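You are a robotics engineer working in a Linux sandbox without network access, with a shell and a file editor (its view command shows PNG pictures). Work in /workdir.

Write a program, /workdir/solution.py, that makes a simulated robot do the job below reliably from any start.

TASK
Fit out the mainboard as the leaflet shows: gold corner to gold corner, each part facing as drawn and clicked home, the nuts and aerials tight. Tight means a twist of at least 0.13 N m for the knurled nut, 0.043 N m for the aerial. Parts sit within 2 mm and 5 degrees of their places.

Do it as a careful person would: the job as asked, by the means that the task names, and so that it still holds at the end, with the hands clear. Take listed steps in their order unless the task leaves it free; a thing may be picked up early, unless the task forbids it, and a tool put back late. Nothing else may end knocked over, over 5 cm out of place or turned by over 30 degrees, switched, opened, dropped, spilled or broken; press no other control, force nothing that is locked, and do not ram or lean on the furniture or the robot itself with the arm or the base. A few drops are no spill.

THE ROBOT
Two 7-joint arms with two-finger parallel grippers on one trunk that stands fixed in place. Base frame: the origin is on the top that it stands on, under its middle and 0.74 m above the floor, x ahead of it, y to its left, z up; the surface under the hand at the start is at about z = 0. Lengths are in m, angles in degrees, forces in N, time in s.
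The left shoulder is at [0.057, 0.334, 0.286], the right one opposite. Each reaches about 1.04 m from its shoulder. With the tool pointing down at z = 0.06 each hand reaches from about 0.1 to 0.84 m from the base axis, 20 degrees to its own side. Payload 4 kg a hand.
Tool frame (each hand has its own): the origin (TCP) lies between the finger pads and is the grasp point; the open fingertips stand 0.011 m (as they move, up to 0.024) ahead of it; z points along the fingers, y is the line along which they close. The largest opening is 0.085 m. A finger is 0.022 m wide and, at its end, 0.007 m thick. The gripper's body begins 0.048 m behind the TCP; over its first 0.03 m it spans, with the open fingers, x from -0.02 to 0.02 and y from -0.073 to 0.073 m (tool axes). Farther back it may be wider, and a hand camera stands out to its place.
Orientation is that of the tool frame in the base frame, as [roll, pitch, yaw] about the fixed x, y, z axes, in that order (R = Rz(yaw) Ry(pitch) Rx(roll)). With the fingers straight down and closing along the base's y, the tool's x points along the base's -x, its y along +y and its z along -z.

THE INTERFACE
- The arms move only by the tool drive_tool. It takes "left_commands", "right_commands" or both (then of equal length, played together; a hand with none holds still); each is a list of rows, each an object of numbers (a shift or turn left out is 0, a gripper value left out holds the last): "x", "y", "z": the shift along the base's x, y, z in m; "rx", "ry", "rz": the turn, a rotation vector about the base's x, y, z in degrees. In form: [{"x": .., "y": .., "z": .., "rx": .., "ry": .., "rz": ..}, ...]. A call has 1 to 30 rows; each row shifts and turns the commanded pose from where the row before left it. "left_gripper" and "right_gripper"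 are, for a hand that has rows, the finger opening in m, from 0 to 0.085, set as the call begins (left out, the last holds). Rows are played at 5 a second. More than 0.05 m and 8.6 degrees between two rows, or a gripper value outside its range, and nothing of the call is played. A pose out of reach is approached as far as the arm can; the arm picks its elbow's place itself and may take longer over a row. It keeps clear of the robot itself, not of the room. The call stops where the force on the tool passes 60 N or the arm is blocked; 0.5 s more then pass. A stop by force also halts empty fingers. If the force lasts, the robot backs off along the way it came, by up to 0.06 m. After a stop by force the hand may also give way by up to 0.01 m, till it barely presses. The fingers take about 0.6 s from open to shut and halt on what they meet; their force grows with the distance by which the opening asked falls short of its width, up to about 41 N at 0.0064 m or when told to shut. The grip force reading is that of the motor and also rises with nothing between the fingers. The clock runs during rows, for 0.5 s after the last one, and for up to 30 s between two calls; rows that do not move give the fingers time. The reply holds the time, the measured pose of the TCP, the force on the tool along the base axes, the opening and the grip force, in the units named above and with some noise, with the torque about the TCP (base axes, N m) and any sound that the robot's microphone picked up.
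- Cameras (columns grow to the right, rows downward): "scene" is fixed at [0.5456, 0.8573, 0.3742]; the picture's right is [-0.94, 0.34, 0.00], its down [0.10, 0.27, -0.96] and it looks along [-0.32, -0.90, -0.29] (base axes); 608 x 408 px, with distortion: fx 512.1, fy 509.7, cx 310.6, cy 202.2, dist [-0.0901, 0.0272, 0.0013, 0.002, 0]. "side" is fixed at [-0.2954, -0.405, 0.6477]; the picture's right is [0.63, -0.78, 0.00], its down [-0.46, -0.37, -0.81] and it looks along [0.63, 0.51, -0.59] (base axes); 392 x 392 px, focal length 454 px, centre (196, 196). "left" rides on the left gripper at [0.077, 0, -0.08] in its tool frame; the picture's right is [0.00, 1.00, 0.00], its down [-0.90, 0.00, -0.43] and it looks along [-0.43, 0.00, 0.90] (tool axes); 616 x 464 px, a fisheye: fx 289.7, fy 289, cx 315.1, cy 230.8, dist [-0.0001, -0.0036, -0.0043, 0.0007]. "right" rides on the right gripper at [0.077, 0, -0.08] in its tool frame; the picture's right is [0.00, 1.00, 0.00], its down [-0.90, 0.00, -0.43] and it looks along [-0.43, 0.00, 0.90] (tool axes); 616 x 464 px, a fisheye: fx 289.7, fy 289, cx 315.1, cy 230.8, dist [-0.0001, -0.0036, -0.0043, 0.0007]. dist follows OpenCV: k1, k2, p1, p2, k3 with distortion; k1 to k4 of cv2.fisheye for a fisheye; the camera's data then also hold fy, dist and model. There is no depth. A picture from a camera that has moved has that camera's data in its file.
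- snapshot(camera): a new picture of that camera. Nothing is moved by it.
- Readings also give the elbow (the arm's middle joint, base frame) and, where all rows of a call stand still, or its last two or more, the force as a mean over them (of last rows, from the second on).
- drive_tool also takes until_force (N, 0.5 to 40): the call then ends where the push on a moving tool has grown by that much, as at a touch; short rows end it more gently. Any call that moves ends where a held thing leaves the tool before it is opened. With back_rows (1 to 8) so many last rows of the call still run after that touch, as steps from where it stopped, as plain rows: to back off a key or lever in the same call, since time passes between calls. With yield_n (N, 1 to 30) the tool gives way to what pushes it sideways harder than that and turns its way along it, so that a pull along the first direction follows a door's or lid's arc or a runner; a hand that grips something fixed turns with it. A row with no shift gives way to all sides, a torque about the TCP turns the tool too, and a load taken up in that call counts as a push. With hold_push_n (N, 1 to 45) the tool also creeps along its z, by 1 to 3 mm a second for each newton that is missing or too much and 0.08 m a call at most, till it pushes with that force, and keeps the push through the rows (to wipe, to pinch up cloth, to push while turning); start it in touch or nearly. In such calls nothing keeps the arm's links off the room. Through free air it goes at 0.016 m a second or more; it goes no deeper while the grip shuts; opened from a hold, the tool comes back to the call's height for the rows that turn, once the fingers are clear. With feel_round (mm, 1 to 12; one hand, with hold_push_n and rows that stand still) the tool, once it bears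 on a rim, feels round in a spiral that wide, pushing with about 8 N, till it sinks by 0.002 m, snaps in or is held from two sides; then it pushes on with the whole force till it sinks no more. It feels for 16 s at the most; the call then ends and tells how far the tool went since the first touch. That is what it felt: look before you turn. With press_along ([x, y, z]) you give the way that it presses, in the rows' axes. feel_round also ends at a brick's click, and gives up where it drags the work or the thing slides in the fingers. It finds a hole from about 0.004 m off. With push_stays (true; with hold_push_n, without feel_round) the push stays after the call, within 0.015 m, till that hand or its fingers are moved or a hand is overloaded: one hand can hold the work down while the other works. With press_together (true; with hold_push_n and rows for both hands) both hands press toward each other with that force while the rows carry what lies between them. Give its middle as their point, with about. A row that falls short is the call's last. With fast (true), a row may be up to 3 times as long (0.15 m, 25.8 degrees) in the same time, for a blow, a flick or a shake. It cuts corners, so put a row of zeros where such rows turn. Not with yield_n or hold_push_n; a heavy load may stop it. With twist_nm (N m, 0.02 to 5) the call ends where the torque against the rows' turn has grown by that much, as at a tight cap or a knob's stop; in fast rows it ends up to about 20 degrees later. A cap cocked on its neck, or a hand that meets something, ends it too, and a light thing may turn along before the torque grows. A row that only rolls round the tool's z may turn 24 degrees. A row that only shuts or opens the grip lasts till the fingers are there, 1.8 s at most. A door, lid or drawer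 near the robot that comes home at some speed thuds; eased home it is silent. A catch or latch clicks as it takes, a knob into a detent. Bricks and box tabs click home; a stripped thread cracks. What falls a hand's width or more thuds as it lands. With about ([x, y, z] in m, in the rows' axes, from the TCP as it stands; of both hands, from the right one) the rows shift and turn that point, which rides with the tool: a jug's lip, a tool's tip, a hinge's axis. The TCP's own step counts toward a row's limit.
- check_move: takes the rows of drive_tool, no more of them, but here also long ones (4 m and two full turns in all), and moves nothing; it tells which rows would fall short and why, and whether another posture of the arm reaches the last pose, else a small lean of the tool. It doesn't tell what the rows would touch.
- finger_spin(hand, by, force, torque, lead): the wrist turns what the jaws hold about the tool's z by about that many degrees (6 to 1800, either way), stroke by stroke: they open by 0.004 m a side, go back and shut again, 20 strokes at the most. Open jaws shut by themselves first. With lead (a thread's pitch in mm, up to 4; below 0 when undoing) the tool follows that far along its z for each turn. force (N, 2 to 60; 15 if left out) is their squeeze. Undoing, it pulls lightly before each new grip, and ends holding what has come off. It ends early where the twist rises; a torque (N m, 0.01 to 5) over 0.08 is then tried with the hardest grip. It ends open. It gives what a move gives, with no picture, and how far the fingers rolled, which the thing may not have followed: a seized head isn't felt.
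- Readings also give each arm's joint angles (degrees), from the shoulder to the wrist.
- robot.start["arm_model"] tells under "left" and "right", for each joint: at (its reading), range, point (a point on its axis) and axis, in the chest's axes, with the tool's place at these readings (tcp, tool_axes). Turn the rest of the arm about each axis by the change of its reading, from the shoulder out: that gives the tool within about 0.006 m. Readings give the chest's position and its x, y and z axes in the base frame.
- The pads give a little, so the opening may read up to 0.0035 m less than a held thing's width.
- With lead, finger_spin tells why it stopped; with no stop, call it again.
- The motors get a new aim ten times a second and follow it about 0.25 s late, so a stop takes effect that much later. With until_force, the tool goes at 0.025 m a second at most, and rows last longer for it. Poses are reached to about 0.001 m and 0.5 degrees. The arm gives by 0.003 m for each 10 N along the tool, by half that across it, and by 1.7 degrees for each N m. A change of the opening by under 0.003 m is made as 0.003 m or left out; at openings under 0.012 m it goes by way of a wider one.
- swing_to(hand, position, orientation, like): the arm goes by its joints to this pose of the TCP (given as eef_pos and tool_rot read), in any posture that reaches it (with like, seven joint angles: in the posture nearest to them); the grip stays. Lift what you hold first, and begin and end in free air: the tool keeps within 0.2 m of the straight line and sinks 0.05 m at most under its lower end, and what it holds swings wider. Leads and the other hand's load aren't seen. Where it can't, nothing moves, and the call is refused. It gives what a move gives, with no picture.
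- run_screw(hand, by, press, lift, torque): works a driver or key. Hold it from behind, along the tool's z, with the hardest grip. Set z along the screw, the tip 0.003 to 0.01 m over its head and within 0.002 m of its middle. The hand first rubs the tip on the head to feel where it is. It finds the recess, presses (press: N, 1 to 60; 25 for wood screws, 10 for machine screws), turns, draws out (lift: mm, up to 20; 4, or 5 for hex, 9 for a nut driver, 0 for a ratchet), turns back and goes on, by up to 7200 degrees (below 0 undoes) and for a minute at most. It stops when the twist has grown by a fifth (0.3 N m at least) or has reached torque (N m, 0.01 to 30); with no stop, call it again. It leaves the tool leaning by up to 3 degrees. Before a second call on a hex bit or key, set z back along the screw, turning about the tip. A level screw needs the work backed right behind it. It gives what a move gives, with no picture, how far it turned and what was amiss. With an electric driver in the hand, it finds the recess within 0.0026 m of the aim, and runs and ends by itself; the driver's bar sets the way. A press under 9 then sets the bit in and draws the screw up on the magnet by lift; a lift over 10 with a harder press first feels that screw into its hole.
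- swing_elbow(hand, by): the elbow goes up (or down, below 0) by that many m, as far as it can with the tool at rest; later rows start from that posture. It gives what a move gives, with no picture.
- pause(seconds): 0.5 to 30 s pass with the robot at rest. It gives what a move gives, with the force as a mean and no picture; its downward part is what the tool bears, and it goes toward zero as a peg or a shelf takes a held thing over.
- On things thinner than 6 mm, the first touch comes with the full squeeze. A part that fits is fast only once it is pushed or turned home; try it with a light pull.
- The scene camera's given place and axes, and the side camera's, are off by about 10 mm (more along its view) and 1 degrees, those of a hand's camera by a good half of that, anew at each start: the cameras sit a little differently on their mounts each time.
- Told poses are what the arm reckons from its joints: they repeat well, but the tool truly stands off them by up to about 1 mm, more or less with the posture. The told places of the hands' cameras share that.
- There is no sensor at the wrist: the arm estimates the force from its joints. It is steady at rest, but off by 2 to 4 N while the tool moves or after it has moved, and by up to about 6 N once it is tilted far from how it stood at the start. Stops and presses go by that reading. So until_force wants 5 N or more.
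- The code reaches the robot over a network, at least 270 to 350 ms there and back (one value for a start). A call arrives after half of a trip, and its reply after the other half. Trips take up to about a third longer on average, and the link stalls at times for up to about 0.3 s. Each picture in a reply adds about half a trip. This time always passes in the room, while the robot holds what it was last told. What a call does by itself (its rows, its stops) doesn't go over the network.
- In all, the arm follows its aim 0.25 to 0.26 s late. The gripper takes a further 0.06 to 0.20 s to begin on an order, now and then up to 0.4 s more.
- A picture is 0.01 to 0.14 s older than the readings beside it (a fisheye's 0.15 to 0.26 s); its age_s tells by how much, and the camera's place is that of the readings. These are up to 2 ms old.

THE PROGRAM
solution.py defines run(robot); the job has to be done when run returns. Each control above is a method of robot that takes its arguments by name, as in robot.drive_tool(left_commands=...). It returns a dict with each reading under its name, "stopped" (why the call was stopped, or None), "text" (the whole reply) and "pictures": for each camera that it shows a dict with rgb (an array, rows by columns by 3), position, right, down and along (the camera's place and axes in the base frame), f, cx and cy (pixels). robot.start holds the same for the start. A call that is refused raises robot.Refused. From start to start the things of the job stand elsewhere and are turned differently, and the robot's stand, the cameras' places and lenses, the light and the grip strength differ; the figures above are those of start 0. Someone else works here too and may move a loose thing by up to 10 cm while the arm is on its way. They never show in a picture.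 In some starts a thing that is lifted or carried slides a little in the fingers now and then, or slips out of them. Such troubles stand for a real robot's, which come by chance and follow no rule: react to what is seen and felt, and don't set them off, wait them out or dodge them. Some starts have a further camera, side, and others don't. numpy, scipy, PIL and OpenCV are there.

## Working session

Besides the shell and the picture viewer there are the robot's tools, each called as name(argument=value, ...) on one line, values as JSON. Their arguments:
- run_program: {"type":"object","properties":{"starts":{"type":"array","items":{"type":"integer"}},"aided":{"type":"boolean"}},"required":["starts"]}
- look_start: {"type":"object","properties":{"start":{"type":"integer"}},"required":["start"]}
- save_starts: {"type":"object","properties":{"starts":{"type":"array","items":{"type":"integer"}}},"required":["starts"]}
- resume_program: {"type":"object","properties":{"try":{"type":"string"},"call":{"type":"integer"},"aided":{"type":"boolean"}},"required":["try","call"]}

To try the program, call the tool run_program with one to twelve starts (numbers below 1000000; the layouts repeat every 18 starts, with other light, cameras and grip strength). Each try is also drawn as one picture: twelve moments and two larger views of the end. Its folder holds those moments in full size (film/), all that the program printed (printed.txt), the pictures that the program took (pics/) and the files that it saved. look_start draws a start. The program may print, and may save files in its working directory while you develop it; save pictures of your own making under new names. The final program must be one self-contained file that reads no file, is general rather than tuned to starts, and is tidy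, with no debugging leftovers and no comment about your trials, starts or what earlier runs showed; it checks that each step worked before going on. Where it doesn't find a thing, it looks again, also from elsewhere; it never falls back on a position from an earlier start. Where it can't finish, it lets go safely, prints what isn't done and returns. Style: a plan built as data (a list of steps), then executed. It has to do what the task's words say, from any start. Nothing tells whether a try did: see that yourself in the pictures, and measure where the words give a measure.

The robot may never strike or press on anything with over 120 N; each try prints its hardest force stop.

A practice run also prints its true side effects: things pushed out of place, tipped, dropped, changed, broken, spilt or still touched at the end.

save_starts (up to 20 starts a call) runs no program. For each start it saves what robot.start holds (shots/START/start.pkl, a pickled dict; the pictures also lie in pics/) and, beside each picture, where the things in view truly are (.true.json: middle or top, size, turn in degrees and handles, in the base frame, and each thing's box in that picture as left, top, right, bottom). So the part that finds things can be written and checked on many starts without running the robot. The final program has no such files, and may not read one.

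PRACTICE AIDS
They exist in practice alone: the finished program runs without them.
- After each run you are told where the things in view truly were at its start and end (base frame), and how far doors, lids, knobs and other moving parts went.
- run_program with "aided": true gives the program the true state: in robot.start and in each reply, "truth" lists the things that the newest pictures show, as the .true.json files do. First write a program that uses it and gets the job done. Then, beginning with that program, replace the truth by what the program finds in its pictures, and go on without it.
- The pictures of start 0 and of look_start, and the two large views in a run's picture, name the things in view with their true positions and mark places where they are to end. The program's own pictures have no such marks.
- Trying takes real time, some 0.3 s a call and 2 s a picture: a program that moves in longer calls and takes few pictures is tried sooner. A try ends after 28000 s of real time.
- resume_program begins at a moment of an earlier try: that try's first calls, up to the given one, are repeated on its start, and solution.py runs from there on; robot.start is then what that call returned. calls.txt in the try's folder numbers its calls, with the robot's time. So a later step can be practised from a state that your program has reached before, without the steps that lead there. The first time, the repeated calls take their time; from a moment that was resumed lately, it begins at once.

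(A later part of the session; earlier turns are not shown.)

```bash
cd /workdir && cat src/90_job.py
```

```text
# ---------------------------------------------------------------- the job

Step = namedtuple("Step", "kind seat action amount")

# In the leaflet's order: the kind of part, its seat on the board (mm), and how it goes home, with what
# force (N) or twist (N m).
PLAN = [
    Step("processor", (-62, 16, 22), "lay", 8),
    Step("heat sink", (-62, 16, 28), "lay", 8),
    Step("knurled nut", (-62, -42, 33), "screw", 0.18),
    Step("knurled nut", (-62, 74, 33), "screw", 0.18),
    Step("fan", (-62, 16, 60), "click", 22),
    Step("memory module", (0, 12, 20), "click", 30),
    Step("memory module", (25, 12, 20), "click", 30),
    Step("power module", (63, 35, 20), "click", 30),
    Step("graphics card", (-53.4, -79.45, 20), "click", 30),
    Step("drive", (110, 40, 10), "click", 30),
    Step("boot stick", (110, -55, 22), "click", 25),
    Step("aerial", (-114, -12, 33.6), "screw", 0.06),
    Step("aerial", (-114, 62, 33.6), "screw", 0.06),
]

# Things that are easy to tell are looked for first; once known, they cannot be mistaken for the others.
SEARCH_ORDER = ("graphics card", "processor", "heat sink", "fan", "power module", "aerial", "memory module",
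                "boot stick", "drive", "knurled nut")
ATTEMPTS = 7
IN_THE_FINGERS = 0.24


@dataclass
class Hold:
    """A part in a hand: the grip as last measured, the tool's pose then, and the aim (to fit, pass or move it)."""
    hand: str
    part: Part
    grip: Grip
    tool: np.ndarray
    aim: str


def clamped(tool, place, grip):
    """The grip that jaws get when they shut at a tool pose: they centre and square the part."""
    offset = pose_twist(inv(tool) @ place @ grip.pose) * [1, 0, 1, 0, 1, 0]
    return Grip(grip.pose @ inv(twist_pose(offset)), grip.width)


def slides(before, now):
    """How a part may have slid in the fingers (tool axes): downward, at any time between two poses of the tool."""
    first, last = (unit(-tool[2, :3] * [1, 0, 1]) for tool in (before, now))
    downs = [last] if first @ last > 0.96 else [last, unit(first + last), first]
    return [np.zeros(3), -3 * MM * last] + [length * MM * down for down in downs for length in (3, 6, 9, 12, 16)]


class Job:
    def __init__(self, robot):
        self.rig = Rig(robot)
        self.bench = Bench(self.rig, [Part(KINDS[name]) for name in SEARCH_ORDER for step in PLAN if step.kind == name])
        self.planner = Planner(self.bench)
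        self.hold = None

    def parts_for(self, step):
        return [part for part in self.bench.parts if part.kind.name == step.kind and part.seat is None]

    def prepare(self):
        """Find the board and the parts. The stick looks alike from both sides; it is stored facing as the memory does."""
        self.bench.survey(CHANCE.uniform(0.24, 0.27))
        for part in self.bench.parts * 2:
            if part.pose is None:
                self.bench.find(part)
        stored = {part.kind.name: part for part in self.bench.parts if part.holder}
        if {"boot stick", "memory module"} <= set(stored):
            stick = stored["boot stick"]
            if stick.pose[:3, 0] @ stored["memory module"].pose[:3, 0] < 0:
                stick.pose = stick.pose @ turn("z", 180)
                stick.holder = Body(stick.holder.shape, stick.holder.pose @ turn("z", 180))

    # ---- the part in the hand

    def held_body(self):
        return Body(self.hold.part.kind.shape, self.rig.pose(self.hold.hand) @ inv(self.hold.grip.pose))

    def holds(self, hand, kind, grip):
        return max(grip.width - 3.5 * MM, (kind.shut + 1.2) * MM) < self.rig.width(hand) < grip.width + 1.7 * MM

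    def check_hold(self):
        if not self.holds(self.hold.hand, self.hold.part.kind, self.hold.grip):
            raise Trouble("it is not in the fingers as it should be")

    def carry(self, target):
        """Take the held part to a pose of the tool, gently and low where the arm allows."""
        rig, hold = self.rig, self.hold
        start = rig.pose(hold.hand)
        winding, _ = rig.route(hold.hand, start, rig.joints(hold.hand), target)
        paths = self.planner.low_paths(hold.part, hold.grip, start, target, winding)
        path = next((path for path in paths if rig.can_follow(hold.hand, path)), over_the_top(start, target, winding, **PACE))
        trace("carry", len(path), [k for k, other in enumerate(paths) if other is path], np.array([pose[2, 3] for pose in path[::4]]) * 100)
        rig.follow(hold.hand, path)
        self.check_hold()

    def measure_grip(self, *other_views):
        """Take a view, and see in it and in any from the other hand how far the part has slid in the fingers."""
        self.check_hold()
        hold, view = self.hold, self.rig.look(self.hold.hand)
        shape, pose = self.held_body()
        frame, options = view.tool @ shift(z=0.015), []
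        for slide in slides(hold.tool, view.tool):
            slack = np.hypot([0.5, 0.2, 0.5, 0.3, 0.8, 0.3], np.r_[1.4 * np.abs(view.tool[2, :3]), 0, 0, 0])
            fit = refine(Body(shape, shift(*view.tool[:3, :3] @ slide) @ pose), [view], slack, (), (4, 2), frame)
            scores = [refine(Body(shape, fit.pose), [other], (1.5, 1.5, 1.5, 1, 1, 1), [view.fingers]).score for other in other_views]
            options.append((np.mean([fit.score, *scores]) - 0.03 * slide.any(), fit))
        score, fit = max(options, key=lambda option: option[0])
        trace("fit", f"held {score:.2f} {np.array([o[0] for o in options])[:7]} d{pose_twist(inv(frame) @ fit.pose @ inv(pose) @ frame) * np.repeat([1000, 57.3], 3)}", self.hold.part.kind, fit, view)
        if score < IN_THE_FINGERS:
            raise Trouble("it is not to be seen in the fingers as it should be")
        hold.grip, hold.tool = Grip(inv(fit.pose) @ view.tool, hold.grip.width), view.tool
        return view

    def let_go(self, hand, opening, back=0.05):
        """Open the fingers and draw them back."""
        self.rig.grip(hand, max(opening, self.rig.width(hand)))
        self.rig.move(hand, self.rig.pose(hand) @ shift(z=-back), step=0.015)

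    def close_on(self, way, kind):
        """Go in along the fingers to a grip on a part and shut them; gives the grip that they got."""
        rig, hand = self.rig, way.hand
        rig.settle(hand, way.pose @ shift(z=-0.032))
        rig.move(hand, way.pose, until_force=8)
        for depth in kind.depths if apart(rig.pose(hand), way.pose)[0] < 3 * MM else ():
            rig.settle(hand, way.pose @ shift_mm(z=depth))
            grip = clamped(rig.pose(hand), way.place, way.grip)
            rig.grip(hand, kind.shut * MM)
            if self.holds(hand, kind, grip):
                return grip
            if rig.width(hand) < grip.width:
                break
            rig.grip(hand, way.opening)
        self.planner.shun(way)
        self.let_go(hand, way.opening)
        raise Trouble("the fingers did not get it")

    def first_reachable(self, hand, options):
        """The first option whose pose the arm gets to as it stands, or else after a change of posture."""
        for check, option in itertools.product((self.rig.can_visit, self.rig.get_ready), options[:8]):
            if check(hand, [option.pose]):
                return option
        raise Trouble("it cannot be taken there with this grip")

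    # ---- picking up, passing on, setting down

    def choose(self, step):
        """The best pick that the arm can carry out, with the hand brought over it."""
        seat, parts = shift_mm(*step.seat), self.parts_for(step)
        for part in parts:
            if part.pose is None:
                self.bench.find_again(part, seat)
        picks = by_cost(pick for part in parts if part.pose is not None for pick in self.planner.picks(part, seat))
        for pick in picks[:10]:
            trace("pick", step.kind, f"{pick.cost:.1f} {pick.way.cost:.1f}", pick.way.hand, round(pick.way.opening * 1000), pick.way.pose[:3, 3], pick.way.pose[:3, 2], pick.aim)
            self.rig.clear_way(pick.way.hand)
            if self.rig.get_ready(pick.way.hand, [way.pose for way in (pick.way, pick.then) if way], pick.way.opening):
                return pick
            self.planner.shun(pick.way)
        found = [part for part in parts if part.pose is not None]
        for part in found:
            part.lose(middle_of(part.body))
        raise Trouble("no hand can take it" if found else "it is not to be found")

    def pick_up(self, step):
        _, part, way, aim, _ = self.choose(step)
        rig, hand = self.rig, way.hand
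        part.pose = way.place
        rig.travel(hand, way.pose @ shift(z=-0.05))
        there = self.bench.follow_part(part, rig.look(hand))
        way = way._replace(place=part.pose)
        part.lose(middle_of(part.body))
        if not there:
            raise Trouble("it is no longer where it was")
        self.hold = Hold(hand, part, self.close_on(way, part.kind), way.pose, aim)
        if not self.in_seat(step):
            rig.move(hand, raised(rig.pose(hand), 0.03), step=0.006)
            self.check_hold()

    def hand_over(self, step):
        rig, hold = self.rig, self.hold
        giver, taker, kind = hold.hand, OTHER[hold.hand], hold.part.kind
        fitting = self.planner.fitting_grips(taker, hold.part, shift_mm(*step.seat))
        spots = self.planner.open_spots(0.03, rig.pose(giver)[:3, 3])
        _, pose, way = self.first_reachable(giver, self.planner.meetings(giver, hold.part, hold.grip, fitting, spots))
        trace("meeting", f"{_:.1f}", way.place[:3, 3], way.pose[:3, 2], pose[:3, 2])
        hold.grip = Grip(inv(way.place) @ pose, hold.grip.width)
        self.carry(pose)
        stations = [way.pose @ shift(z=-distance) for distance in (0.12, 0.05, 0)]
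        if not (rig.get_ready(taker, stations[:1], way.opening) and rig.can_follow(taker, stations)):
            self.planner.shun(way)
            raise Trouble("the hands cannot meet")
        for station in stations[:2]:
            rig.follow(taker, line(rig.pose(taker), station))
        view = rig.look(taker)
        own_view = self.measure_grip(view)
        fit = refine(self.held_body(), [view, own_view], (1.5, 1.5, 1.5, 1, 1, 1), [own_view.fingers])
        trace("fit", f"taker {(middle_of(Body(kind.shape, fit.pose)) - middle_of(self.held_body())) * 1000}", kind, fit, view)
        self.hold = Hold(taker, hold.part, self.close_on(way._replace(place=fit.pose), kind), way.pose, "fit")
        self.let_go(giver, hold.grip.width + TO_LET_GO[0], 0.1)
        rig.clear_way(taker)

    def set_down(self):
        rig, hold = self.rig, self.hold
        way = self.first_reachable(hold.hand, self.planner.set_downs(hold.hand, hold.part, hold.grip, rig.pose(hold.hand)[:3, 3]))
        self.carry(raised(way.pose, 0.05))
        with suppress(Trouble):
            self.measure_grip()
        self.check_hold()
        way = way._replace(grip=hold.grip)
        rig.settle(hold.hand, raised(way.pose, 0.03))
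        rig.move(hold.hand, raised(way.pose, -4 * MM), step=0.002, until_force=5)
        if hold.part.holder and way.place[2, 2] > 0.9 and self.gap(way) > 3:
            self.press(way, 8, feel_round=3)
        hold.part.pose, self.hold = hold.part.kind.levelled(self.held_body().pose), None
        self.let_go(hold.hand, way.opening)

    # ---- fitting

    def in_seat(self, step):
        """Whether the held part is already in its seat's mouth."""
        kind, seat = self.hold.part.kind, self.bench.board @ shift_mm(*step.seat)
        offsets = [pose_twist(inv(place) @ self.held_body().pose) for place in kind.alike(seat)]
        return any(np.linalg.norm(offset[:2]) < 2 * MM and offset[2] < (kind.rim - 1) * MM and np.linalg.norm(offset[3:]) < 0.3
                   for offset in offsets)

    def line_up(self, step):
        """Bring the held part just over its seat; gives the way that it is to go on."""
        rig, hold = self.rig, self.hold
        hand, rim = hold.hand, hold.part.kind.rim * MM
        ways = self.planner.seatings(hand, hold.part, shift_mm(*step.seat), [hold.grip])
        if ways and self.in_seat(step):
            return min(ways, key=lambda way: apart(way.pose, rig.pose(hand))[1])
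        way = self.first_reachable(hand, ways)
        seat = inv(self.bench.board) @ way.place
        self.carry(raised(way.pose, rim + 0.04))
        for height in (0.012, 0.004):
            view = self.measure_grip()
            if not self.bench.follow_board([view], [self.held_body()]):
                raise Trouble("the board is no longer where it was")
            rig.settle(hand, raised(self.bench.board @ seat @ hold.grip.pose, rim + height))
        return way._replace(place=self.bench.board @ seat, grip=hold.grip)

    def gap(self, way):
        """How far the held part stands over its seat (mm)."""
        return (self.rig.pose(way.hand)[2, 3] - way.pose[2, 3]) / MM

    def heard_snap(self):
        return "snap" in self.rig.reading["text"].partition("heard:")[2]

    def press(self, way, force, **options):
        self.rig.drive(way.hand, [STILL] * (5 if options else 10), hold_push_n=force, press_along=[0, 0, -1], **options)
        trace("gap", round(self.gap(way), 1))
        return self.heard_snap()

    def lower(self, way):
        """Lower the part until it bears; again if that is on the rim and the tool has strayed from its line."""
        rig, rim = self.rig, self.hold.part.kind.rim
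        for attempt in range(4):
            if attempt:
                rig.move(way.hand, raised(way.pose, (rim + 3) * MM), step=0.004)
            rig.move(way.hand, raised(way.pose, -9 * MM), step=0.002, until_force=6)
            stray = np.linalg.norm((rig.pose(way.hand) - way.pose)[:2, 3])
            trace("gap", round(self.gap(way), 1), f"({stray * 1000:.1f})")
            if self.heard_snap() or self.gap(way) < rim - 3.3 or stray < 0.6 * MM:
                break

    def enter(self, step, way):
        """Lower the part, and feel for the way in if it bears on the rim; tells whether it snapped."""
        self.lower(way)
        if self.heard_snap() or self.gap(way) < self.hold.part.kind.rim - 2:
            return self.heard_snap()
        return self.press(way, step.amount if step.action == "click" else 10, feel_round=4)

    def lay(self, step, way):
        if self.hold.part.kind.rim < 4:
            self.lower(way)
            return self.gap(way) < 1
        self.enter(step, way)
        return self.gap(way) < 2.5

    def click(self, step, way):
        return self.enter(step, way) or self.press(way, step.amount) or self.press(way, step.amount + 5, feel_round=4)

    def screw(self, step, way):
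        self.enter(step, way)
        if self.gap(way) > self.hold.part.kind.rim - 1:
            return False
        stops = 0
        for _ in range(8):
            text = self.rig.call("finger_spin", hand=way.hand, by=1080, force=15, torque=step.amount, lead=1.0)["text"]
            trace("gap", round(self.gap(way), 1))
            stops = stops + 1 if "rose to the torque" in text else 0
            if stops == 2:
                return True
            if "nothing" in text:
                break
        raise Trouble("it does not get tight")

    def fit(self, step):
        rig, bench, hold = self.rig, self.bench, self.hold
        for _ in range(3):
            way = self.line_up(step)
            if getattr(self, step.action)(step, way):
                break
            rig.move(hold.hand, raised(rig.pose(hold.hand), 0.025), step=0.005)
        else:
            self.planner.shun(way)
            raise Trouble("it does not go home")
        self.hold, hold.part.seat = None, inv(bench.board) @ way.place
        self.let_go(hold.hand, way.opening)
        views = [rig.look(hold.hand)]
        bench.follow_board(views)
        if not bench.shows_seated(hold.part, views) and not bench.shows_seated(hold.part, bench.look_at(way.place[:3, 3], 2, 0.14)):
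            hold.part.lose(way.place[:3, 3])
            raise Trouble("it does not sit as it should")

    # ---- going through the steps

    def regroup(self):
        """After a mishap: set down what is still held, get the hands clear, and look at the board again."""
        rig, hold = self.rig, self.hold
        if hold and not self.holds(hold.hand, hold.part.kind, hold.grip):
            hold.part.lose(middle_of(self.held_body()))
            self.hold = None
            self.let_go(hold.hand, hold.grip.width + TO_LET_GO[0])
        elif hold:
            rig.clear_way(hold.hand)
            self.set_down()
        self.bench.check_board()

    def advance(self, step):
        """Do the next thing that a step needs; tells whether that has finished it."""
        if self.hold is None:
            self.pick_up(step)
        elif self.hold.aim == "pass":
            self.hand_over(step)
        elif self.hold.aim == "move":
            self.set_down()
        else:
            self.fit(step)
            return True
        return False

    def carry_out(self, step):
        trace("step", step)
        for attempt in range(ATTEMPTS):
            try:
                if not self.bench.overview:
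                    self.prepare()
                elif attempt:
                    self.regroup()
                if any(self.advance(step) for _ in range(6)):
                    return True
            except Trouble as trouble:
                print(f"{step.kind}: {trouble}")
                trace("trouble", trouble)
        return False

    def finish(self):
        """Put down what is still held, and take the hands clear."""
        for action in (self.regroup,) * 2 * bool(self.hold) + tuple(partial(self.rig.park, hand) for hand in HANDS):
            with suppress(Trouble):
                action()


def run(robot):
    job = Job(robot)
    undone = list(itertools.dropwhile(job.carry_out, PLAN))
    job.finish()
    print("Not done: " + ", ".join(step.kind for step in undone) if undone else "All parts are fitted.")
```

```bash
cd /workdir && cat src/70_bench.py
```

```text
# ---------------------------------------------------------------- what is known of the work place

TRUNK = Body(Shape([rod((0, 0), 55, (0, 75), "black"), box((-115, 80), span(0, 60), (75, 100), "black"),
                    rod((-15, 0), 32, (100, 260), "black")], 8), np.eye(4))
TABLE_MIDDLE, TABLE_RADIUS = np.array([0.3, 0.05]), 0.55
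OUTLOOKS = ((0.43, 0.36, 180), (0.26, 0.25, 155), (0.45, 0.08, 120), (0.24, 0.50, 190))
CELL, CORNER, CELLS = 0.008, np.array([-0.2, -0.8]), (130, 200)
SPOTS = np.indices(CELLS).reshape(2, -1).T * CELL + CORNER
ROOM, HEADROOM, LOOSE_HEIGHT = 8 * MM, 20 * MM, 20 * MM
WORTH_A_LOOK, PLAUSIBLE, CONVINCING = 0.27, 0.36, 0.48
STILL_THERE = 0.33


@dataclass(eq=False)
class Part:
    """One part of the job: lying about (pose), fitted (seat, in the board's frame), in a hand, or lost near a point."""
    kind: Kind
    pose: np.ndarray = None
    seat: np.ndarray = None
    holder: Body = None
    lost_near: np.ndarray = None
    was: Body = None

    @property
    def body(self):
        return Body(self.kind.shape, self.pose)

    def lose(self, point):
        self.was = self.was if self.pose is None else self.body
        self.pose, self.seat, self.lost_near = None, None, point


def cell_of(points):
    cells = np.clip(np.rint((points[..., :2] - CORNER) / CELL).astype(int), 0, np.subtract(CELLS, 1))
    return cells[..., 0], cells[..., 1]


def skimming(relief, poses, cloud):
    """The poses, each at the height at which a cloud of points in its frame just passes over a relief."""
    points = cloud @ poses[:, :3, :3].transpose(0, 2, 1) + poses[:, None, :3, 3]
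    poses = poses.copy()
    poses[:, 2, 3] += (relief[cell_of(points)] - points[..., 2]).max(1) + HEADROOM
    return poses


def footprint(bodies):
    """The cells of the table that the bodies stand over, with a margin."""
    cells = np.zeros(CELLS, np.uint8)
    for shape, pose in bodies:
        cells[cell_of(apply(pose, shape.cloud))] = 1
    return cv2.dilate(cells, np.ones((5, 5), np.uint8)) > 0


def clearance(hand, body):
    """How near a body comes to a gripper, if nearer than ROOM; below zero where they overlap."""
    points = apply(inv(hand.pose) @ body.pose, body.shape.cloud)
    near = (np.abs(points - hand.shape.middle) < hand.shape.size / 2 + ROOM).all(1)
    return hand.shape.depths(points[near]).min(initial=ROOM) if near.any() else ROOM


def tightness(gap):
    return np.inf if gap < -2 * MM else 1.5 * (1 - min(gap, ROOM) / ROOM) ** 2 + 3 * max(0.0, 1 - gap / MM)


class Bench:
    """The board, the parts and whatever else stands on the table, as the hands' cameras have shown them."""

    def __init__(self, rig, parts):
        self.rig, self.parts = rig, parts
        self.board = None
        self.overview, self.recent = [], []
        self.heights = np.zeros(CELLS)

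    def bodies(self, but=None):
        """The board, then the robot's trunk, the holders and the parts."""
        parts = [part for part in self.parts if part is not but]
        return [Body(BOARD, self.board), TRUNK, *(part.holder for part in parts if part.holder),
                *(Body(part.kind.shape, self.board @ part.seat) for part in parts if part.seat is not None),
                *(part.body for part in parts if part.pose is not None)]

    def around(self, part):
        """All bodies but the part's own."""
        return self.bodies(but=part) + [part.holder] * bool(part.holder)

    def chart(self):
        """Map how high unknown things may reach: up to where some picture shows the bare wood behind."""
        levels = np.array([0.003, 0.012, 0.025, 0.04, 0.06, 0.09, 0.13, 0.18, 0.27])
        free = np.zeros((len(levels), len(SPOTS)), bool)
        for view in self.overview:
            bare = cv2.erode((view.clear & (view.maps([WOOD])[0] > 90)).astype(np.uint8), np.ones((3, 3), np.uint8)) > 0
            free |= [bare[view.index(view.pixels(np.c_[SPOTS, np.full(len(SPOTS), level)]))] for level in levels]
        free[-1] = True
        self.heights = np.where(footprint(self.bodies()), 0, (levels - levels[0])[free.argmax(0)].reshape(CELLS))

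    def crowding(self, hand, bodies):
        """A cost for a gripper's nearness to the table, to the bodies and to what the map leaves in doubt."""
        points = apply(hand.pose, hand.shape.cloud[::7])
        cost = 12 * np.clip((self.heights[cell_of(points)] - points[:, 2]) / 0.01 + 0.3, 0, 1).mean()
        cost += tightness(2 * apply(hand.pose, hand.shape.corners)[:, 2].min())
        for body in bodies:
            if np.linalg.norm((middle_of(body) - hand.pose[:3, 3])[:2]) < body.shape.radius + 0.16 and cost < np.inf:
                cost += tightness(clearance(hand, body))
        return cost

    def relief(self, part, *hands):
        """How high all but a part reaches over each cell: small loose things may lie anywhere, tall ones not at a hand."""
        heights = np.where(footprint(hands), LOOSE_HEIGHT, np.maximum(self.heights, LOOSE_HEIGHT))
        for shape, pose in self.around(part):
            points = apply(pose, shape.cloud)
            np.maximum.at(heights, cell_of(points), points[:, 2])
        return cv2.dilate(heights, np.ones((3, 3), np.uint8))

    def free_spots(self, radius):
        """Places with this much bare table around them, and how much room there is."""
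        taken = footprint(self.bodies()) | (self.heights > 0.01)
        room = cv2.distanceTransform((~taken).astype(np.uint8), cv2.DIST_L2, 5).ravel() * CELL
        coarse = (np.indices(CELLS).reshape(2, -1) % 4 == 0).all(0)
        return SPOTS[coarse & (room > radius)], room[coarse & (room > radius)]

    # ---- taking views

    def look_from(self, hand, poses):
        views = []
        for pose in poses:
            if self.rig.get_ready(hand, [pose], 0.085):
                self.rig.travel(hand, pose)
                views.append(self.rig.look(hand))
        return views

    def look_round(self, hand, height):
        """Views of this hand's half of the table."""
        side = self.rig.chains[hand].side
        self.rig.clear_way(hand)
        return self.look_from(hand, [shift(x, side * y, height) @ turn("z", side * yaw) @ DOWN for x, y, yaw in OUTLOOKS])

    def circle_board(self, hand):
        """Views of the board from all sides, with the hand at different slants."""
        chain, middle, poses = self.rig.chains[hand], apply(self.board, BOARD.middle), []
        heading = np.degrees(np.arctan2(*(chain.points[1] - middle)[1::-1]))
        for yaw, pitch, roll in ((-80, 0, 0), (-25, -20, 0), (25, 0, 20), (80, 0, 0)):
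            slant = turn("z", heading + yaw) @ DOWN @ turn("y", pitch) @ turn("x", roll * chain.side)
            poses.append(shift(*middle - apply(slant @ NOMINAL_MOUNT, 0.27 * unit([0, -0.2, 1]))) @ slant)
        return self.look_from(hand, poses)

    def look_again(self, part, earlier_views):
        """Take views anew, with all marked as stale that cannot be the part."""
        views = []
        for earlier in earlier_views:
            self.rig.clear_way(earlier.eye.hand)
            for view in self.look_from(earlier.eye.hand, [earlier.tool]):
                view.compare(earlier, [part.was] * bool(part.was))
                trace("again", view.number, earlier.number)
                views.append(view)
        return views

    def look_at(self, point, count, rise=0.095):
        """Views of a point from different sides, with the hand that high over it or, where it must be, higher."""
        poses = np.array([shift(*point[:2], point[2] + rise + more) @ turn("z", yaw) @ DOWN @ shift(x=aside)
                          for yaw in range(0, 360, 30) for more in (0, 0.04, 0.09) for aside in (0.015, 0.06)])
        bodies = self.bodies()
        costs = np.array([4 * self.crowding(gripper(raised(pose, -0.015), 0.085), bodies) for pose in poses])
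        costs += 15 * np.linalg.norm(poses[:, :3, 3] - point, axis=1)
        costs, views = np.array([costs + self.rig.chains[hand].postures(poses)[1] for hand in HANDS]), []
        for _ in range(count + 8):
            idle = [[0.4 * (hand != self.rig.busy)] for hand in HANDS]
            side, best = np.unravel_index((costs + idle).argmin(), costs.shape)
            if len(views) == count or costs[side, best] == np.inf:
                break
            costs[side, best] = np.inf
            self.rig.clear_way(HANDS[side])
            for view in self.look_from(HANDS[side], [poses[best]]):
                views.append(view)
                costs += 3 * np.clip(0.3 + poses[:, :3, 0] @ view.tool[:3, 0], 0, None)
        if not views:
            raise Trouble("no hand can look there")
        return views

    # ---- the board

    def find_board(self, views, centre, radius):
        sightings = search([lying(BOARD, UPRIGHT, play=(5, 1))], views, centre, radius)
        if not sightings:
            raise Trouble("the board is not in sight")
        self.board = sightings[0].fit.pose

    def survey(self, height):
        """Look the table over with both hands, find the board and calibrate the cameras on it."""
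        overview = []
        for hand in HANDS:
            views = self.look_round(hand, height)
            self.find_board(views, TABLE_MIDDLE, 0.45)
            views += self.circle_board(hand)
            fit = calibrate(self.rig.eyes[hand], views, self.board)
            if fit.score < 0.4:
                raise Trouble("the board is not in sight")
            self.board = fit.pose
            overview += views
        self.overview, self.recent = overview, []
        self.chart()

    def follow_board(self, views, held=()):
        """Correct the board's pose by new views; False if it is no longer there."""
        fit = refine(Body(BOARD, self.board), views, (2, 2, 1, 0.15, 0.15, 0.6), [*self.bodies()[1:], *held], (6, 4, 2))
        trace("board", f"v{views[0].number} s{fit.score:.2f}", pose_twist(inv(self.board) @ fit.pose) * np.repeat([1000, 57.3], 3))
        if fit.score > STILL_THERE:
            self.board = fit.pose
        return fit.score > STILL_THERE

    def check_board(self):
        views = self.look_at(apply(self.board, BOARD.middle), 2, 0.2)
        if not self.follow_board(views):
            self.find_board(views, self.board[:3, 3], 0.15)
            self.follow_board(views)

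    # ---- the parts

    def sunk(self, part, sighting):
        """How deep a sighting would put a part in the table or in something else."""
        points = apply(sighting.fit.pose, part.kind.shape.sparse)
        depths = [shape.depths(apply(inv(pose), points)).min() for shape, pose in self.bodies(but=part)
                  if np.linalg.norm(apply(pose, shape.middle) - points.mean(0)) < shape.radius + part.kind.shape.radius]
        return max(0.0, -min(points[:, 2].min(), *depths, 0))

    def sightings(self, part, rests, views, centre, radius):
        board, *others = self.bodies(but=part)
        scene = ([board, *others], []) if part.lost_near is None else ([Body(FITTINGS, self.board), *others], [board])
        found = search(rests, views, centre, radius, *scene)
        found = [each._replace(rank=each.rank * np.interp(self.sunk(part, each) / MM, (2, 7), (1, 0.7))) for each in found]
        return sorted(found, key=lambda sighting: -sighting.rank)

    def pick_out(self, part, rests, views, centre, radius):
        """Search views for a part, look at the likeliest sightings from close by, and take the best if it is good."""
        guesses, looks = self.sightings(part, rests, views, centre, radius), []
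        points = [apply(guess.fit.pose, part.kind.shape.middle) for guess in guesses]
        odds = [guess.rank - 0.5 * max(0.0, np.linalg.norm(point - self.board[:3, 3]) - 0.33) for guess, point in zip(guesses, points)]
        for k in np.argsort(odds)[::-1]:
            best = max((sighting.rank for sighting, _ in looks), default=0)
            if best > CONVINCING or len(looks) == 4 or guesses[k].rank < max(WORTH_A_LOOK, 0.8 * best):
                break
            if all(np.linalg.norm(apply(sighting.fit.pose, part.kind.shape.middle) - points[k]) > 0.02 for sighting, _ in looks):
                close = self.look_at(points[k], 2)
                sightings = self.sightings(part, rests, close + [view for view in views if view.stale.any()], points[k], 0.025)
                trace("find", part.kind, guesses[k], sightings, close)
                looks += [(sighting, close) for sighting in sightings[:1]]
        looks = [look for look in looks if look[0].rank > PLAUSIBLE]
        if looks:
            self.adopt(part, *max(looks, key=lambda look: look[0].rank))
        return bool(looks)

    def adopt(self, part, sighting, views):
        shape, pose = part.kind.shape, sighting.fit.pose
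        if sighting.rest.holder:
            part.holder = Body(sighting.rest.holder, part.kind.levelled(pose))
        settled, tilted = (refine(Body(shape, pose), views, slack, self.around(part), reaches=(4, 3, 2))
                           for slack in ((1, 1, 0.5, 0.5, 0.5, 1), (2, 2, 3, 6, 6, 3)))
        is_tilted = tilted.score > 1.03 * settled.score and apart(tilted.pose, settled.pose)[1] > 6
        part.pose, part.lost_near = part.kind.levelled((tilted if is_tilted else settled).pose), None
        self.heights[footprint([part.body, *[part.holder] * bool(part.holder)])] = 0
        self.recent = views + self.recent[:6]

    def find(self, part):
        """Find a part in the overview, first next to the kind that it is stored beside."""
        kind = part.kind
        beside = [other.holder for other in self.parts if other.kind.name == kind.beside and other.holder]
        places = [(middle_of(holder), 0.16) for holder in beside[:1]] + [(TABLE_MIDDLE, TABLE_RADIUS)]
        return any(self.pick_out(part, kind.rests, self.overview + self.recent, *place) for place in places)

    def find_again(self, part, seat):
        """Find a lost part, however it lies now: by what has changed where it was lost, then anywhere, then from new sides."""
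        kind, point = part.kind, part.lost_near
        anyhow = kind.tumbled(0, (2, 3)) + [rest for floor in (0.008, 0.019, 0.032) for rest in kind.tumbled(floor, (6, 14))]
        if point is not None:
            point = np.r_[point[:2], 0.02]
            nearest = best_views(self.overview, point, 4)
            views = self.look_again(part, nearest)
            if self.pick_out(part, anyhow, views, point, 0.15):
                return True
            views += self.look_again(part, [view for view in self.overview if view not in nearest])
            if self.pick_out(part, anyhow, views, TABLE_MIDDLE, TABLE_RADIUS):
                return True
            if self.pick_out(part, anyhow, self.look_at(point, 3, 0.19), point, 0.15):
                return True
        self.recent = [view for hand in HANDS for view in self.look_round(hand, CHANCE.uniform(0.21, 0.3))]
        return self.pick_out(part, kind.rests + kind.tumbled(0, (2, 3)), self.recent, TABLE_MIDDLE, TABLE_RADIUS)

    def follow_part(self, part, view):
        """Correct a lying part's pose by one more view; False if it is no longer there."""
        fit = refine(part.body, [view], (2, 2, 0.6, 0.4, 0.4, 2), self.around(part), reaches=(6, 4, 2))
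        trace("fit", "hover", part.kind, fit, view)
        if fit.score > STILL_THERE:
            part.pose = part.kind.levelled(fit.pose)
        return fit.score > STILL_THERE

    def shows_seated(self, part, views):
        """Whether the views show a part on its seat."""
        body = Body(part.kind.shape, self.board @ part.seat)
        fit = refine(body, views, (0.7, 0.7, 3, 2, 2, 1), self.around(part), (5, 3))
        trace("fit", f"home {pose_twist(inv(body.pose) @ fit.pose) * np.repeat([1000, 57.3], 3)}", part.kind, fit, views[0])
        distance, angle = apart(body.pose, fit.pose)
        return fit.score > STILL_THERE and distance < 2.5 * MM and angle < 5
```

```bash
cd /workdir && cat src/80_plan.py src/45_kinds.py
```

```text
# ---------------------------------------------------------------- choosing hands and grips

Pick = namedtuple("Pick", "cost part way aim then")
Meeting = namedtuple("Meeting", "cost pose taker")
PACE = {"step": 0.015, "angle": 7.0}
HANDOVER_COST, DETOUR_COST = 5.0, 12.0
TO_TAKE, TO_LET_GO = (16 * MM, 10 * MM, 6 * MM), (10 * MM, 6 * MM)


class Way(namedtuple("Way", "cost hand place grip opening")):
    """A hand with a grip on a part at a place, and how wide it can open there."""

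    @property
    def pose(self):
        return self.place @ self.grip.pose


def by_cost(options):
    return sorted((option for option in options if option.cost < np.inf), key=lambda option: option.cost)


def site_grips(part):
    """Grips from above on a part as it lies, as deep as what it lies on allows; each with the part's pose."""
    floor = apply(part.pose, part.kind.shape.corners)[:, 2].min()
    for site, place in itertools.product(part.kind.sites, part.kind.alike(part.pose)[:(len(part.kind.turns) + 1) // 2]):
        closing, down = np.eye(3)[site.axis], -place[2, :3]
        if abs(closing @ down) > 0.4 or (site.axis == 2 and not np.allclose(place, part.pose)):
            continue
        height = (apply(place, site.point * MM)[2] - floor) / MM
        down = unit(down - closing * (closing @ down))
        for lean, sign in itertools.product(np.radians([0, -15, 15, -30, 30, -45, 45, -60, 60]), (1, -1)):
            approach = np.cos(lean) * down + np.sin(lean) * np.cross(closing, down)
            depth = min(9.0, (height - 2.2 - 11 * abs(np.sin(lean))) / np.cos(lean))
            if depth > -3.5 and approach[2] > -0.6:
                cost = 3 * abs(lean) + max(0.0, -depth / 3)
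                yield place, grip_at(site.point + depth * approach, sign * closing, approach, site.width, cost)


def meeting_turns(giver, taker, side):
    """Turns of a part that point two tool axes (in its frame) each away from its own arm, and neither upward."""
    across = -side * unit(giver - taker)
    other = unit(np.cross(across, np.eye(3)[np.abs(across).argmin()]))
    frame = pose_of(np.zeros(3), np.array([np.cross(across, other), across, other]))
    turns = np.array([turn("z", yaw) @ turn("y", roll) @ frame for yaw in (0, -25, 25) for roll in range(0, 360, 20)])
    return turns[np.maximum(turns[:, 2, :3] @ giver, turns[:, 2, :3] @ taker) < 0.1]


def low_path(relief, cloud, start, end, winding, bend, delay):
    """Poses at a gentle pace from start to end with the cloud just clear of the relief.

    The path bows sideways by bend, and turns only after delay; both are fractions of the way."""
    way, step = (end - start)[:3, 3], PACE["step"] / np.hypot(1, 3 * bend)
    via = shift(*delay * way) @ start
    poses = np.array([start, *line(start, via, step=step), *line(via, end, winding, step, PACE["angle"])])
    order, done = np.arange(len(poses)), (poses - start)[:, :3, 3] @ way / (way @ way + 1e-9)
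    poses[:, :3, 3] += np.outer(np.sin(np.pi * done), bend * np.cross(way, [0, 0, 1]))
    slopes = PACE["step"] * np.maximum(np.abs(order - order[:, None]) - 1, 0)
    poses[:, 2, 3] = (skimming(relief, poses, cloud)[:, 2, 3] - slopes).max(1)
    return [*line(start, poses[0], **PACE), *poses[1:], *line(poses[-1], end, **PACE)]


class Planner:
    """Rates the ways to take, pass and fit a part by the arms' ease and the room that the grippers have."""

    def __init__(self, bench):
        self.bench, self.chains = bench, bench.rig.chains
        self.failed = []

    def shun(self, way):
        """Make a way that has failed less welcome from now on."""
        self.failed.append(way.pose)

    def failures_at(self, pose):
        return sum(distance < 6 * MM and angle < 10 for distance, angle in (apart(pose, other) for other in self.failed))

    def ways(self, hand, options, bodies, spares):
        """The options (a part's pose and a grip) that a hand can carry out from above, best first."""
        options = [(place, grip) for place, grip in options if (place @ grip.pose)[2, 2] < -0.45]
        if not options:
            return []
        ways, strains = [], self.chains[hand].postures([place @ grip.pose for place, grip in options])[1]
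        for (place, grip), strain in zip(options, strains):
            strain += self.failures_at(place @ grip.pose)
            for opening in {min(grip.width + spare, 0.085) for spare in spares if strain < np.inf}:
                crowding = self.bench.crowding(gripper(place @ grip.pose, opening), bodies)
                ways.append(Way(grip.cost + strain + crowding + 50 * (spares[0] + grip.width - opening), hand, place, grip, opening))
        best = {}
        for way in by_cost(ways):
            best.setdefault((way.grip, way.place.tobytes()), way)
        return list(best.values())

    def seatings(self, hand, part, seat, grips):
        places = part.kind.alike(self.bench.board @ seat)
        return self.ways(hand, itertools.product(places, grips), self.bench.around(part), TO_LET_GO)

    def fitting_grips(self, hand, part, seat):
        """The grips with which a hand can fit a part, each with its best seating."""
        return {way.grip: way for way in reversed(self.seatings(hand, part, seat, part.kind.grips))}

    def open_spots(self, radius, near):
        """A few places apart from each other with bare table around them, where both hands get at a thing."""
        spots, room = self.bench.free_spots(radius)
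        if not len(spots):
            raise Trouble("there is no room on the table")
        overhead = [shift(*spot, 0.04) @ turn("z", 180) @ DOWN for spot in spots]
        costs = sum(np.minimum(chain.postures(overhead)[1], 6) for chain in self.chains.values())
        costs += 3 * np.linalg.norm(spots - near[:2], axis=1) - 40 * np.minimum(room, 0.09)
        chosen = []
        for spot in spots[np.argsort(costs)]:
            if len(chosen) < 3 and all(np.linalg.norm(spot - other) > 0.08 for other in chosen):
                chosen.append(spot)
        return chosen

    def set_downs(self, hand, part, grip, near):
        """The ways to put a held part in an empty holder of its kind or else on the bare table."""
        shape, bodies = part.kind.shape, self.bench.around(part)
        places = [place for other in self.bench.parts if other.kind is part.kind and other.holder and other.pose is None
                  for place in part.kind.alike(other.holder.pose)]
        ways = self.ways(hand, [(place, grip) for place in places], bodies, TO_LET_GO)
        if ways:
            return ways
        rest = min((pose for rest in part.kind.tumbled(0, (0, 0)) for pose in part.kind.alike(rest.pose)),
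                   key=lambda pose: (pose @ grip.pose)[2, 2] + 10 * apply(pose, shape.middle)[2])
        rest = shift(*-apply(rest, shape.middle)[:2]) @ rest
        places = [shift(*spot) @ turn("z", yaw) @ rest for spot in self.open_spots(shape.radius + 0.02, near) for yaw in range(0, 360, 45)]
        return self.ways(hand, [(place, grip) for place in places], bodies, TO_LET_GO)

    def meetings(self, hand, part, grip, fitting, spots):
        """Where this hand can hold a part, low over a spot, for the other to take it with one of the fitting grips."""
        pairs = []
        for (taking, seating), spin in itertools.product(fitting.items(), part.kind.turns):
            giving = turn("z", spin) @ grip.pose
            if giving[:3, 2] @ taking.pose[:3, 2] < 0.4:
                gap = min(clearance(gripper(taking.pose, min(taking.width + spare, 0.085)), gripper(giving, grip.width + spare))
                          for spare in (0, TO_LET_GO[0]))
                lenses = np.linalg.norm(((giving - taking.pose) @ NOMINAL_MOUNT)[:3, 3])
                pairs.append(Meeting(seating.cost + (tightness(gap) if gap > MM else np.inf) - 2 * lenses, giving, taking))
        meetings, relief = [], self.bench.relief(part)
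        for cost, giving, taking in by_cost(pairs)[:4]:
            turns = meeting_turns(giving[:3, 2], taking.pose[:3, 2], self.chains[hand].side)
            if not len(turns):
                continue
            opening = min(taking.width + 12 * MM, 0.085)
            tools = [(arm, tool @ shift(z=-back)) for arm, tool in ((hand, giving), (OTHER[hand], taking.pose)) for back in (0, 0.12)]
            cloud = np.concatenate([part.kind.shape.sparse, *(apply(tool, gripper(tool, opening).shape.sparse) for _, tool in tools)])
            places = skimming(relief, np.concatenate([shift(*spot) @ turns for spot in spots]), cloud)
            strains = sum(self.chains[arm].postures(places @ tool)[1] + 3 * np.clip((places @ tool)[:, 2, 2] + 0.4, 0, None)
                          for arm, tool in tools) / 2
            meetings += [Meeting(cost + strain + 15 * place[2, 3] + 3 * self.failures_at(place @ taking.pose), place @ giving,
                                 Way(cost, OTHER[hand], place, taking, opening)) for place, strain in zip(places, strains) if strain < np.inf]
        return by_cost(meetings)

    def low_paths(self, part, grip, start, end, winding):
        """Paths on which a hand carries a part with little room to fall, the lowest first."""
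        hand = gripper(start, grip.width)
        relief = self.bench.relief(part, hand)
        cloud = np.r_[hand.shape.sparse, apply(inv(grip.pose), part.kind.shape.sparse)]
        paths = [low_path(relief, cloud, start, end, winding, bend, delay)
                 for bend in (0, 0.15, -0.15, 0.3, -0.3, 0.5, -0.5) for delay in (0, 0.3)]
        return sorted(paths, key=lambda path: sum(pose[2, 3] ** 2 for pose in path))

    def picks(self, part, seat):
        """The ways to pick a part up: to fit it with that grip, to pass it on, or first to move it to a better place."""
        fitting = {hand: self.fitting_grips(hand, part, seat) for hand in HANDS}
        bodies, places = self.bench.bodies(), part.kind.alike(part.pose)
        takes = by_cost(way for hand in HANDS for way in self.ways(hand, itertools.product(places, part.kind.grips), bodies, TO_TAKE))
        picks = by_cost(Pick(way.cost + fitting[way.hand][way.grip].cost, part, way, "fit", fitting[way.hand][way.grip])
                        for way in takes if way.grip in fitting[way.hand])
        if picks and picks[0].cost < 2 * HANDOVER_COST:
            return picks
        aside = by_cost(way for hand in HANDS for way in self.ways(hand, site_grips(part), bodies, TO_TAKE))
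        spots = self.open_spots(0.03, part.pose[:3, 3])[:2]
        passes = (Pick(way.cost + meeting.cost + HANDOVER_COST, part, way, "pass", None) for way in aside[:60]
                  for meeting in self.meetings(way.hand, part, way.grip, fitting[OTHER[way.hand]], spots)[:1])
        picks += itertools.islice(passes, 8)
        if min((pick.cost for pick in picks), default=np.inf) > DETOUR_COST:
            for way in by_cost(takes + aside)[:5]:
                for down in self.set_downs(way.hand, part, way.grip, part.pose[:3, 3])[:1]:
                    picks.append(Pick(way.cost + down.cost + DETOUR_COST, part, way, "move", down))
        return by_cost(picks)


# ---------------------------------------------------------------- how each kind of part is handled

Site = namedtuple("Site", "axis width point")
Rest = namedtuple("Rest", "shape pose holder play")


@dataclass(eq=False)
class Grip:
    """The tool's pose in a part's frame, the width between the pads there, and how much to avoid it."""
    pose: np.ndarray
    width: float
    cost: float = 0.0


def grip_at(tip, closing, approach, width, cost=0.0):
    """A grip in a part's frame whose fingertips, shut to the width, stand at tip (all in mm)."""
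    position = (np.array(tip, float) - np.multiply(approach, finger_reach(width))) * MM
    return Grip(pose_of(position, np.c_[np.cross(closing, approach), closing, approach]), width * MM, cost)


def from_above(axis, width, height, leans=(0,), offsets=(0,), cost=0.0):
    """Grips from a part's top, with which it can be fitted, closing along its x (0) or y (1) axis."""
    closing, sideways, up = np.eye(3)[[axis, 1 - axis, 2]]
    return [grip_at(offset * sideways + (height + 11 * abs(np.sin(lean))) * up, sign * closing,
                    -np.cos(lean) * up - np.sin(lean) * sideways, width, cost + abs(offset) / 12 + 3 * abs(lean))
            for sign in (1, -1) for offset in offsets for lean in np.radians(leans)]


def sites(axis, width, *points):
    """Places between two faces by which a part can be picked up however it lies."""
    return [Site(axis, width, np.array(point, float)) for point in points]


def lying(shape, rotation, floor=0.0, play=(0, 0)):
    """A thing that lies on a floor; play is how far (mm, degrees) it may be off that height and tilted."""
    return Rest(shape, shift(z=floor - apply(rotation, shape.corners)[:, 2].min()) @ rotation, None, play)


def racked(shape, height, holder):
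    """A part that stands upright at a height (mm) with a holder round its foot."""
    return Rest(Shape([*shape.solids, holder], shape.spacing), shift_mm(z=height), Shape([holder], 4), (0, 0))


UPRIGHT, ON_ITS_SIDE = np.eye(4), turn("y", 90)
TUMBLED = (UPRIGHT, ON_ITS_SIDE, turn("x", 180), turn("y", -90), turn("x", 90), turn("x", -90))
ANY_TURN, LEANS = tuple(range(0, 360, 30)), (0, -14, 14, -27, 27)


@dataclass(eq=False)
class Kind:
    """A kind of part. In mm: how high its seat's rim is, how far the jaws shut, and how deep they try in turn."""
    name: str
    shape: Shape
    grips: list
    sites: list
    rim: float
    rests: list
    turns: tuple = (0,)
    shut: float = 0.0
    depths: tuple = (0.0,)
    beside: str = ""

    def alike(self, pose):
        """The poses that cannot be told from this one."""
        return [pose @ turn("z", angle) for angle in self.turns]

    def tumbled(self, floor, play):
        """All the ways in which the part may have come to lie on a floor."""
        rotations = TUMBLED[:3] if self.turns == ANY_TURN else TUMBLED
        return [lying(self.shape, rotation, floor, play) for rotation in rotations]

    def levelled(self, pose):
        """A pose without the slight tilt that a fit leaves in it; a round part that lies gets its y axis level."""
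        if self.turns == ANY_TURN and abs(pose[2, 2]) < 0.9:
            pose = pose @ turn("z", (np.degrees(np.arctan2(pose[2, 1], pose[2, 0])) + 90) % 180 - 90)
        axis, middle = pose[:3, np.abs(pose[2, :3]).argmax()], apply(pose, self.shape.middle)
        tilt = np.cross(axis * np.sign(axis[2]), [0, 0, 1])
        if np.linalg.norm(tilt) > np.radians(4.5):
            return pose
        return shift(*middle) @ twist_pose(np.r_[0, 0, 0, tilt]) @ shift(*-middle) @ pose


KINDS = {kind.name: kind for kind in (
    Kind("processor", PROCESSOR, from_above(1, 35, 3.1), sites(0, 40, (0, 0, 1)), rim=2.5,
         rests=[racked(PROCESSOR, 18, box(span(0, 36), span(0, 36), (-12, 0), "black"))],
         shut=32, depths=(1.3, 0.6, -0.1, -0.8)),
    Kind("heat sink", HEAT_SINK, from_above(0, 54, 13, LEANS) + from_above(1, 54, 13, LEANS),
         sites(0, 54, (0, 0, 16)) + sites(1, 54, (0, 0, 19)), rim=11, rests=[lying(HEAT_SINK, UPRIGHT)], turns=(0, 180)),
    Kind("knurled nut", NUT, from_above(1, 20, 17.5),
         sites(1, 13, (0, 0, 3)) + sites(1, 20, (0, 0, 23)) + sites(2, 28, (0, 0, 14)), rim=9,
         rests=[lying(NUT, ON_ITS_SIDE)], turns=ANY_TURN),
    Kind("fan", FAN, from_above(0, 50, 3, LEANS[:3]), sites(1, 50, (0, 0, 7)) + sites(0, 50, (0, 0, 7)), rim=6,
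         rests=[lying(FAN, UPRIGHT)], turns=(0, 90, 180, 270)),
    Kind("memory module", MEMORY, from_above(0, 7.2, 17, (*LEANS, -38, 38), (0, -12, 12)),
         sites(0, 7.2, (0, -35, 22), (0, 35, 22)) + sites(2, 34, (0, -33, 17), (0, 33, 17)), rim=5,
         rests=[racked(MEMORY, 6, box(span(0, 14), span(0, 138), (0, 12), "grey"))]),
    Kind("power module", POWER_MODULE, from_above(0, 10, 19, LEANS, (0, -12, 12)),
         sites(1, 51, (0, 0, 8), (0, 0, 14)) + sites(2, 38, (0, -15, 19), (0, 0, 19), (0, 15, 19)), rim=10,
         rests=[lying(POWER_MODULE, inv(ON_ITS_SIDE)), racked(POWER_MODULE, 6, box(span(0, 17), span(0, 58), (0, 8), "grey"))]),
    Kind("graphics card", CARD, from_above(1, 14.5, 42, LEANS),
         sites(1, 14.5, (-32, 0, 37), (32, 0, 37)) + sites(2, 64, (-30, 3, 32), (24, 3, 32)), rim=7,
         rests=[racked(CARD, 6, box((-55, 45), (0, 13), (0, 9.5), "any", sharp=False))]),
    Kind("boot stick", STICK, from_above(0, 17, 25, LEANS[:3]) + from_above(1, 8, 25, LEANS[:3], cost=0.3),
         sites(0, 17, (0, 0, 11)) + sites(1, 8, (0, 0, 11)), rim=6,
         rests=[racked(STICK, 6, box(span(0, 24), span(0, 15), (0, 15), "grey"))], beside="memory module"),
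    Kind("drive", DRIVE, from_above(0, 7, 72, LEANS), sites(1, 70, (0, 0, 42)) + sites(0, 7, (0, -20, 42), (0, 20, 42)), rim=16,
         rests=[racked(DRIVE, 6, box(span(0, 14), span(0, 77), (0, 17), "grey"))], beside="memory module"),
    Kind("aerial", AERIAL, from_above(1, 12, 46),
         sites(1, 12, (0, 0, 24), (0, 0, 10), (0, 0, 40), (0, 0, 58)) + sites(2, 70, (0, 0, 35)), rim=8,
         rests=[lying(AERIAL, UPRIGHT, 6 * MM)], turns=ANY_TURN),
)}
```

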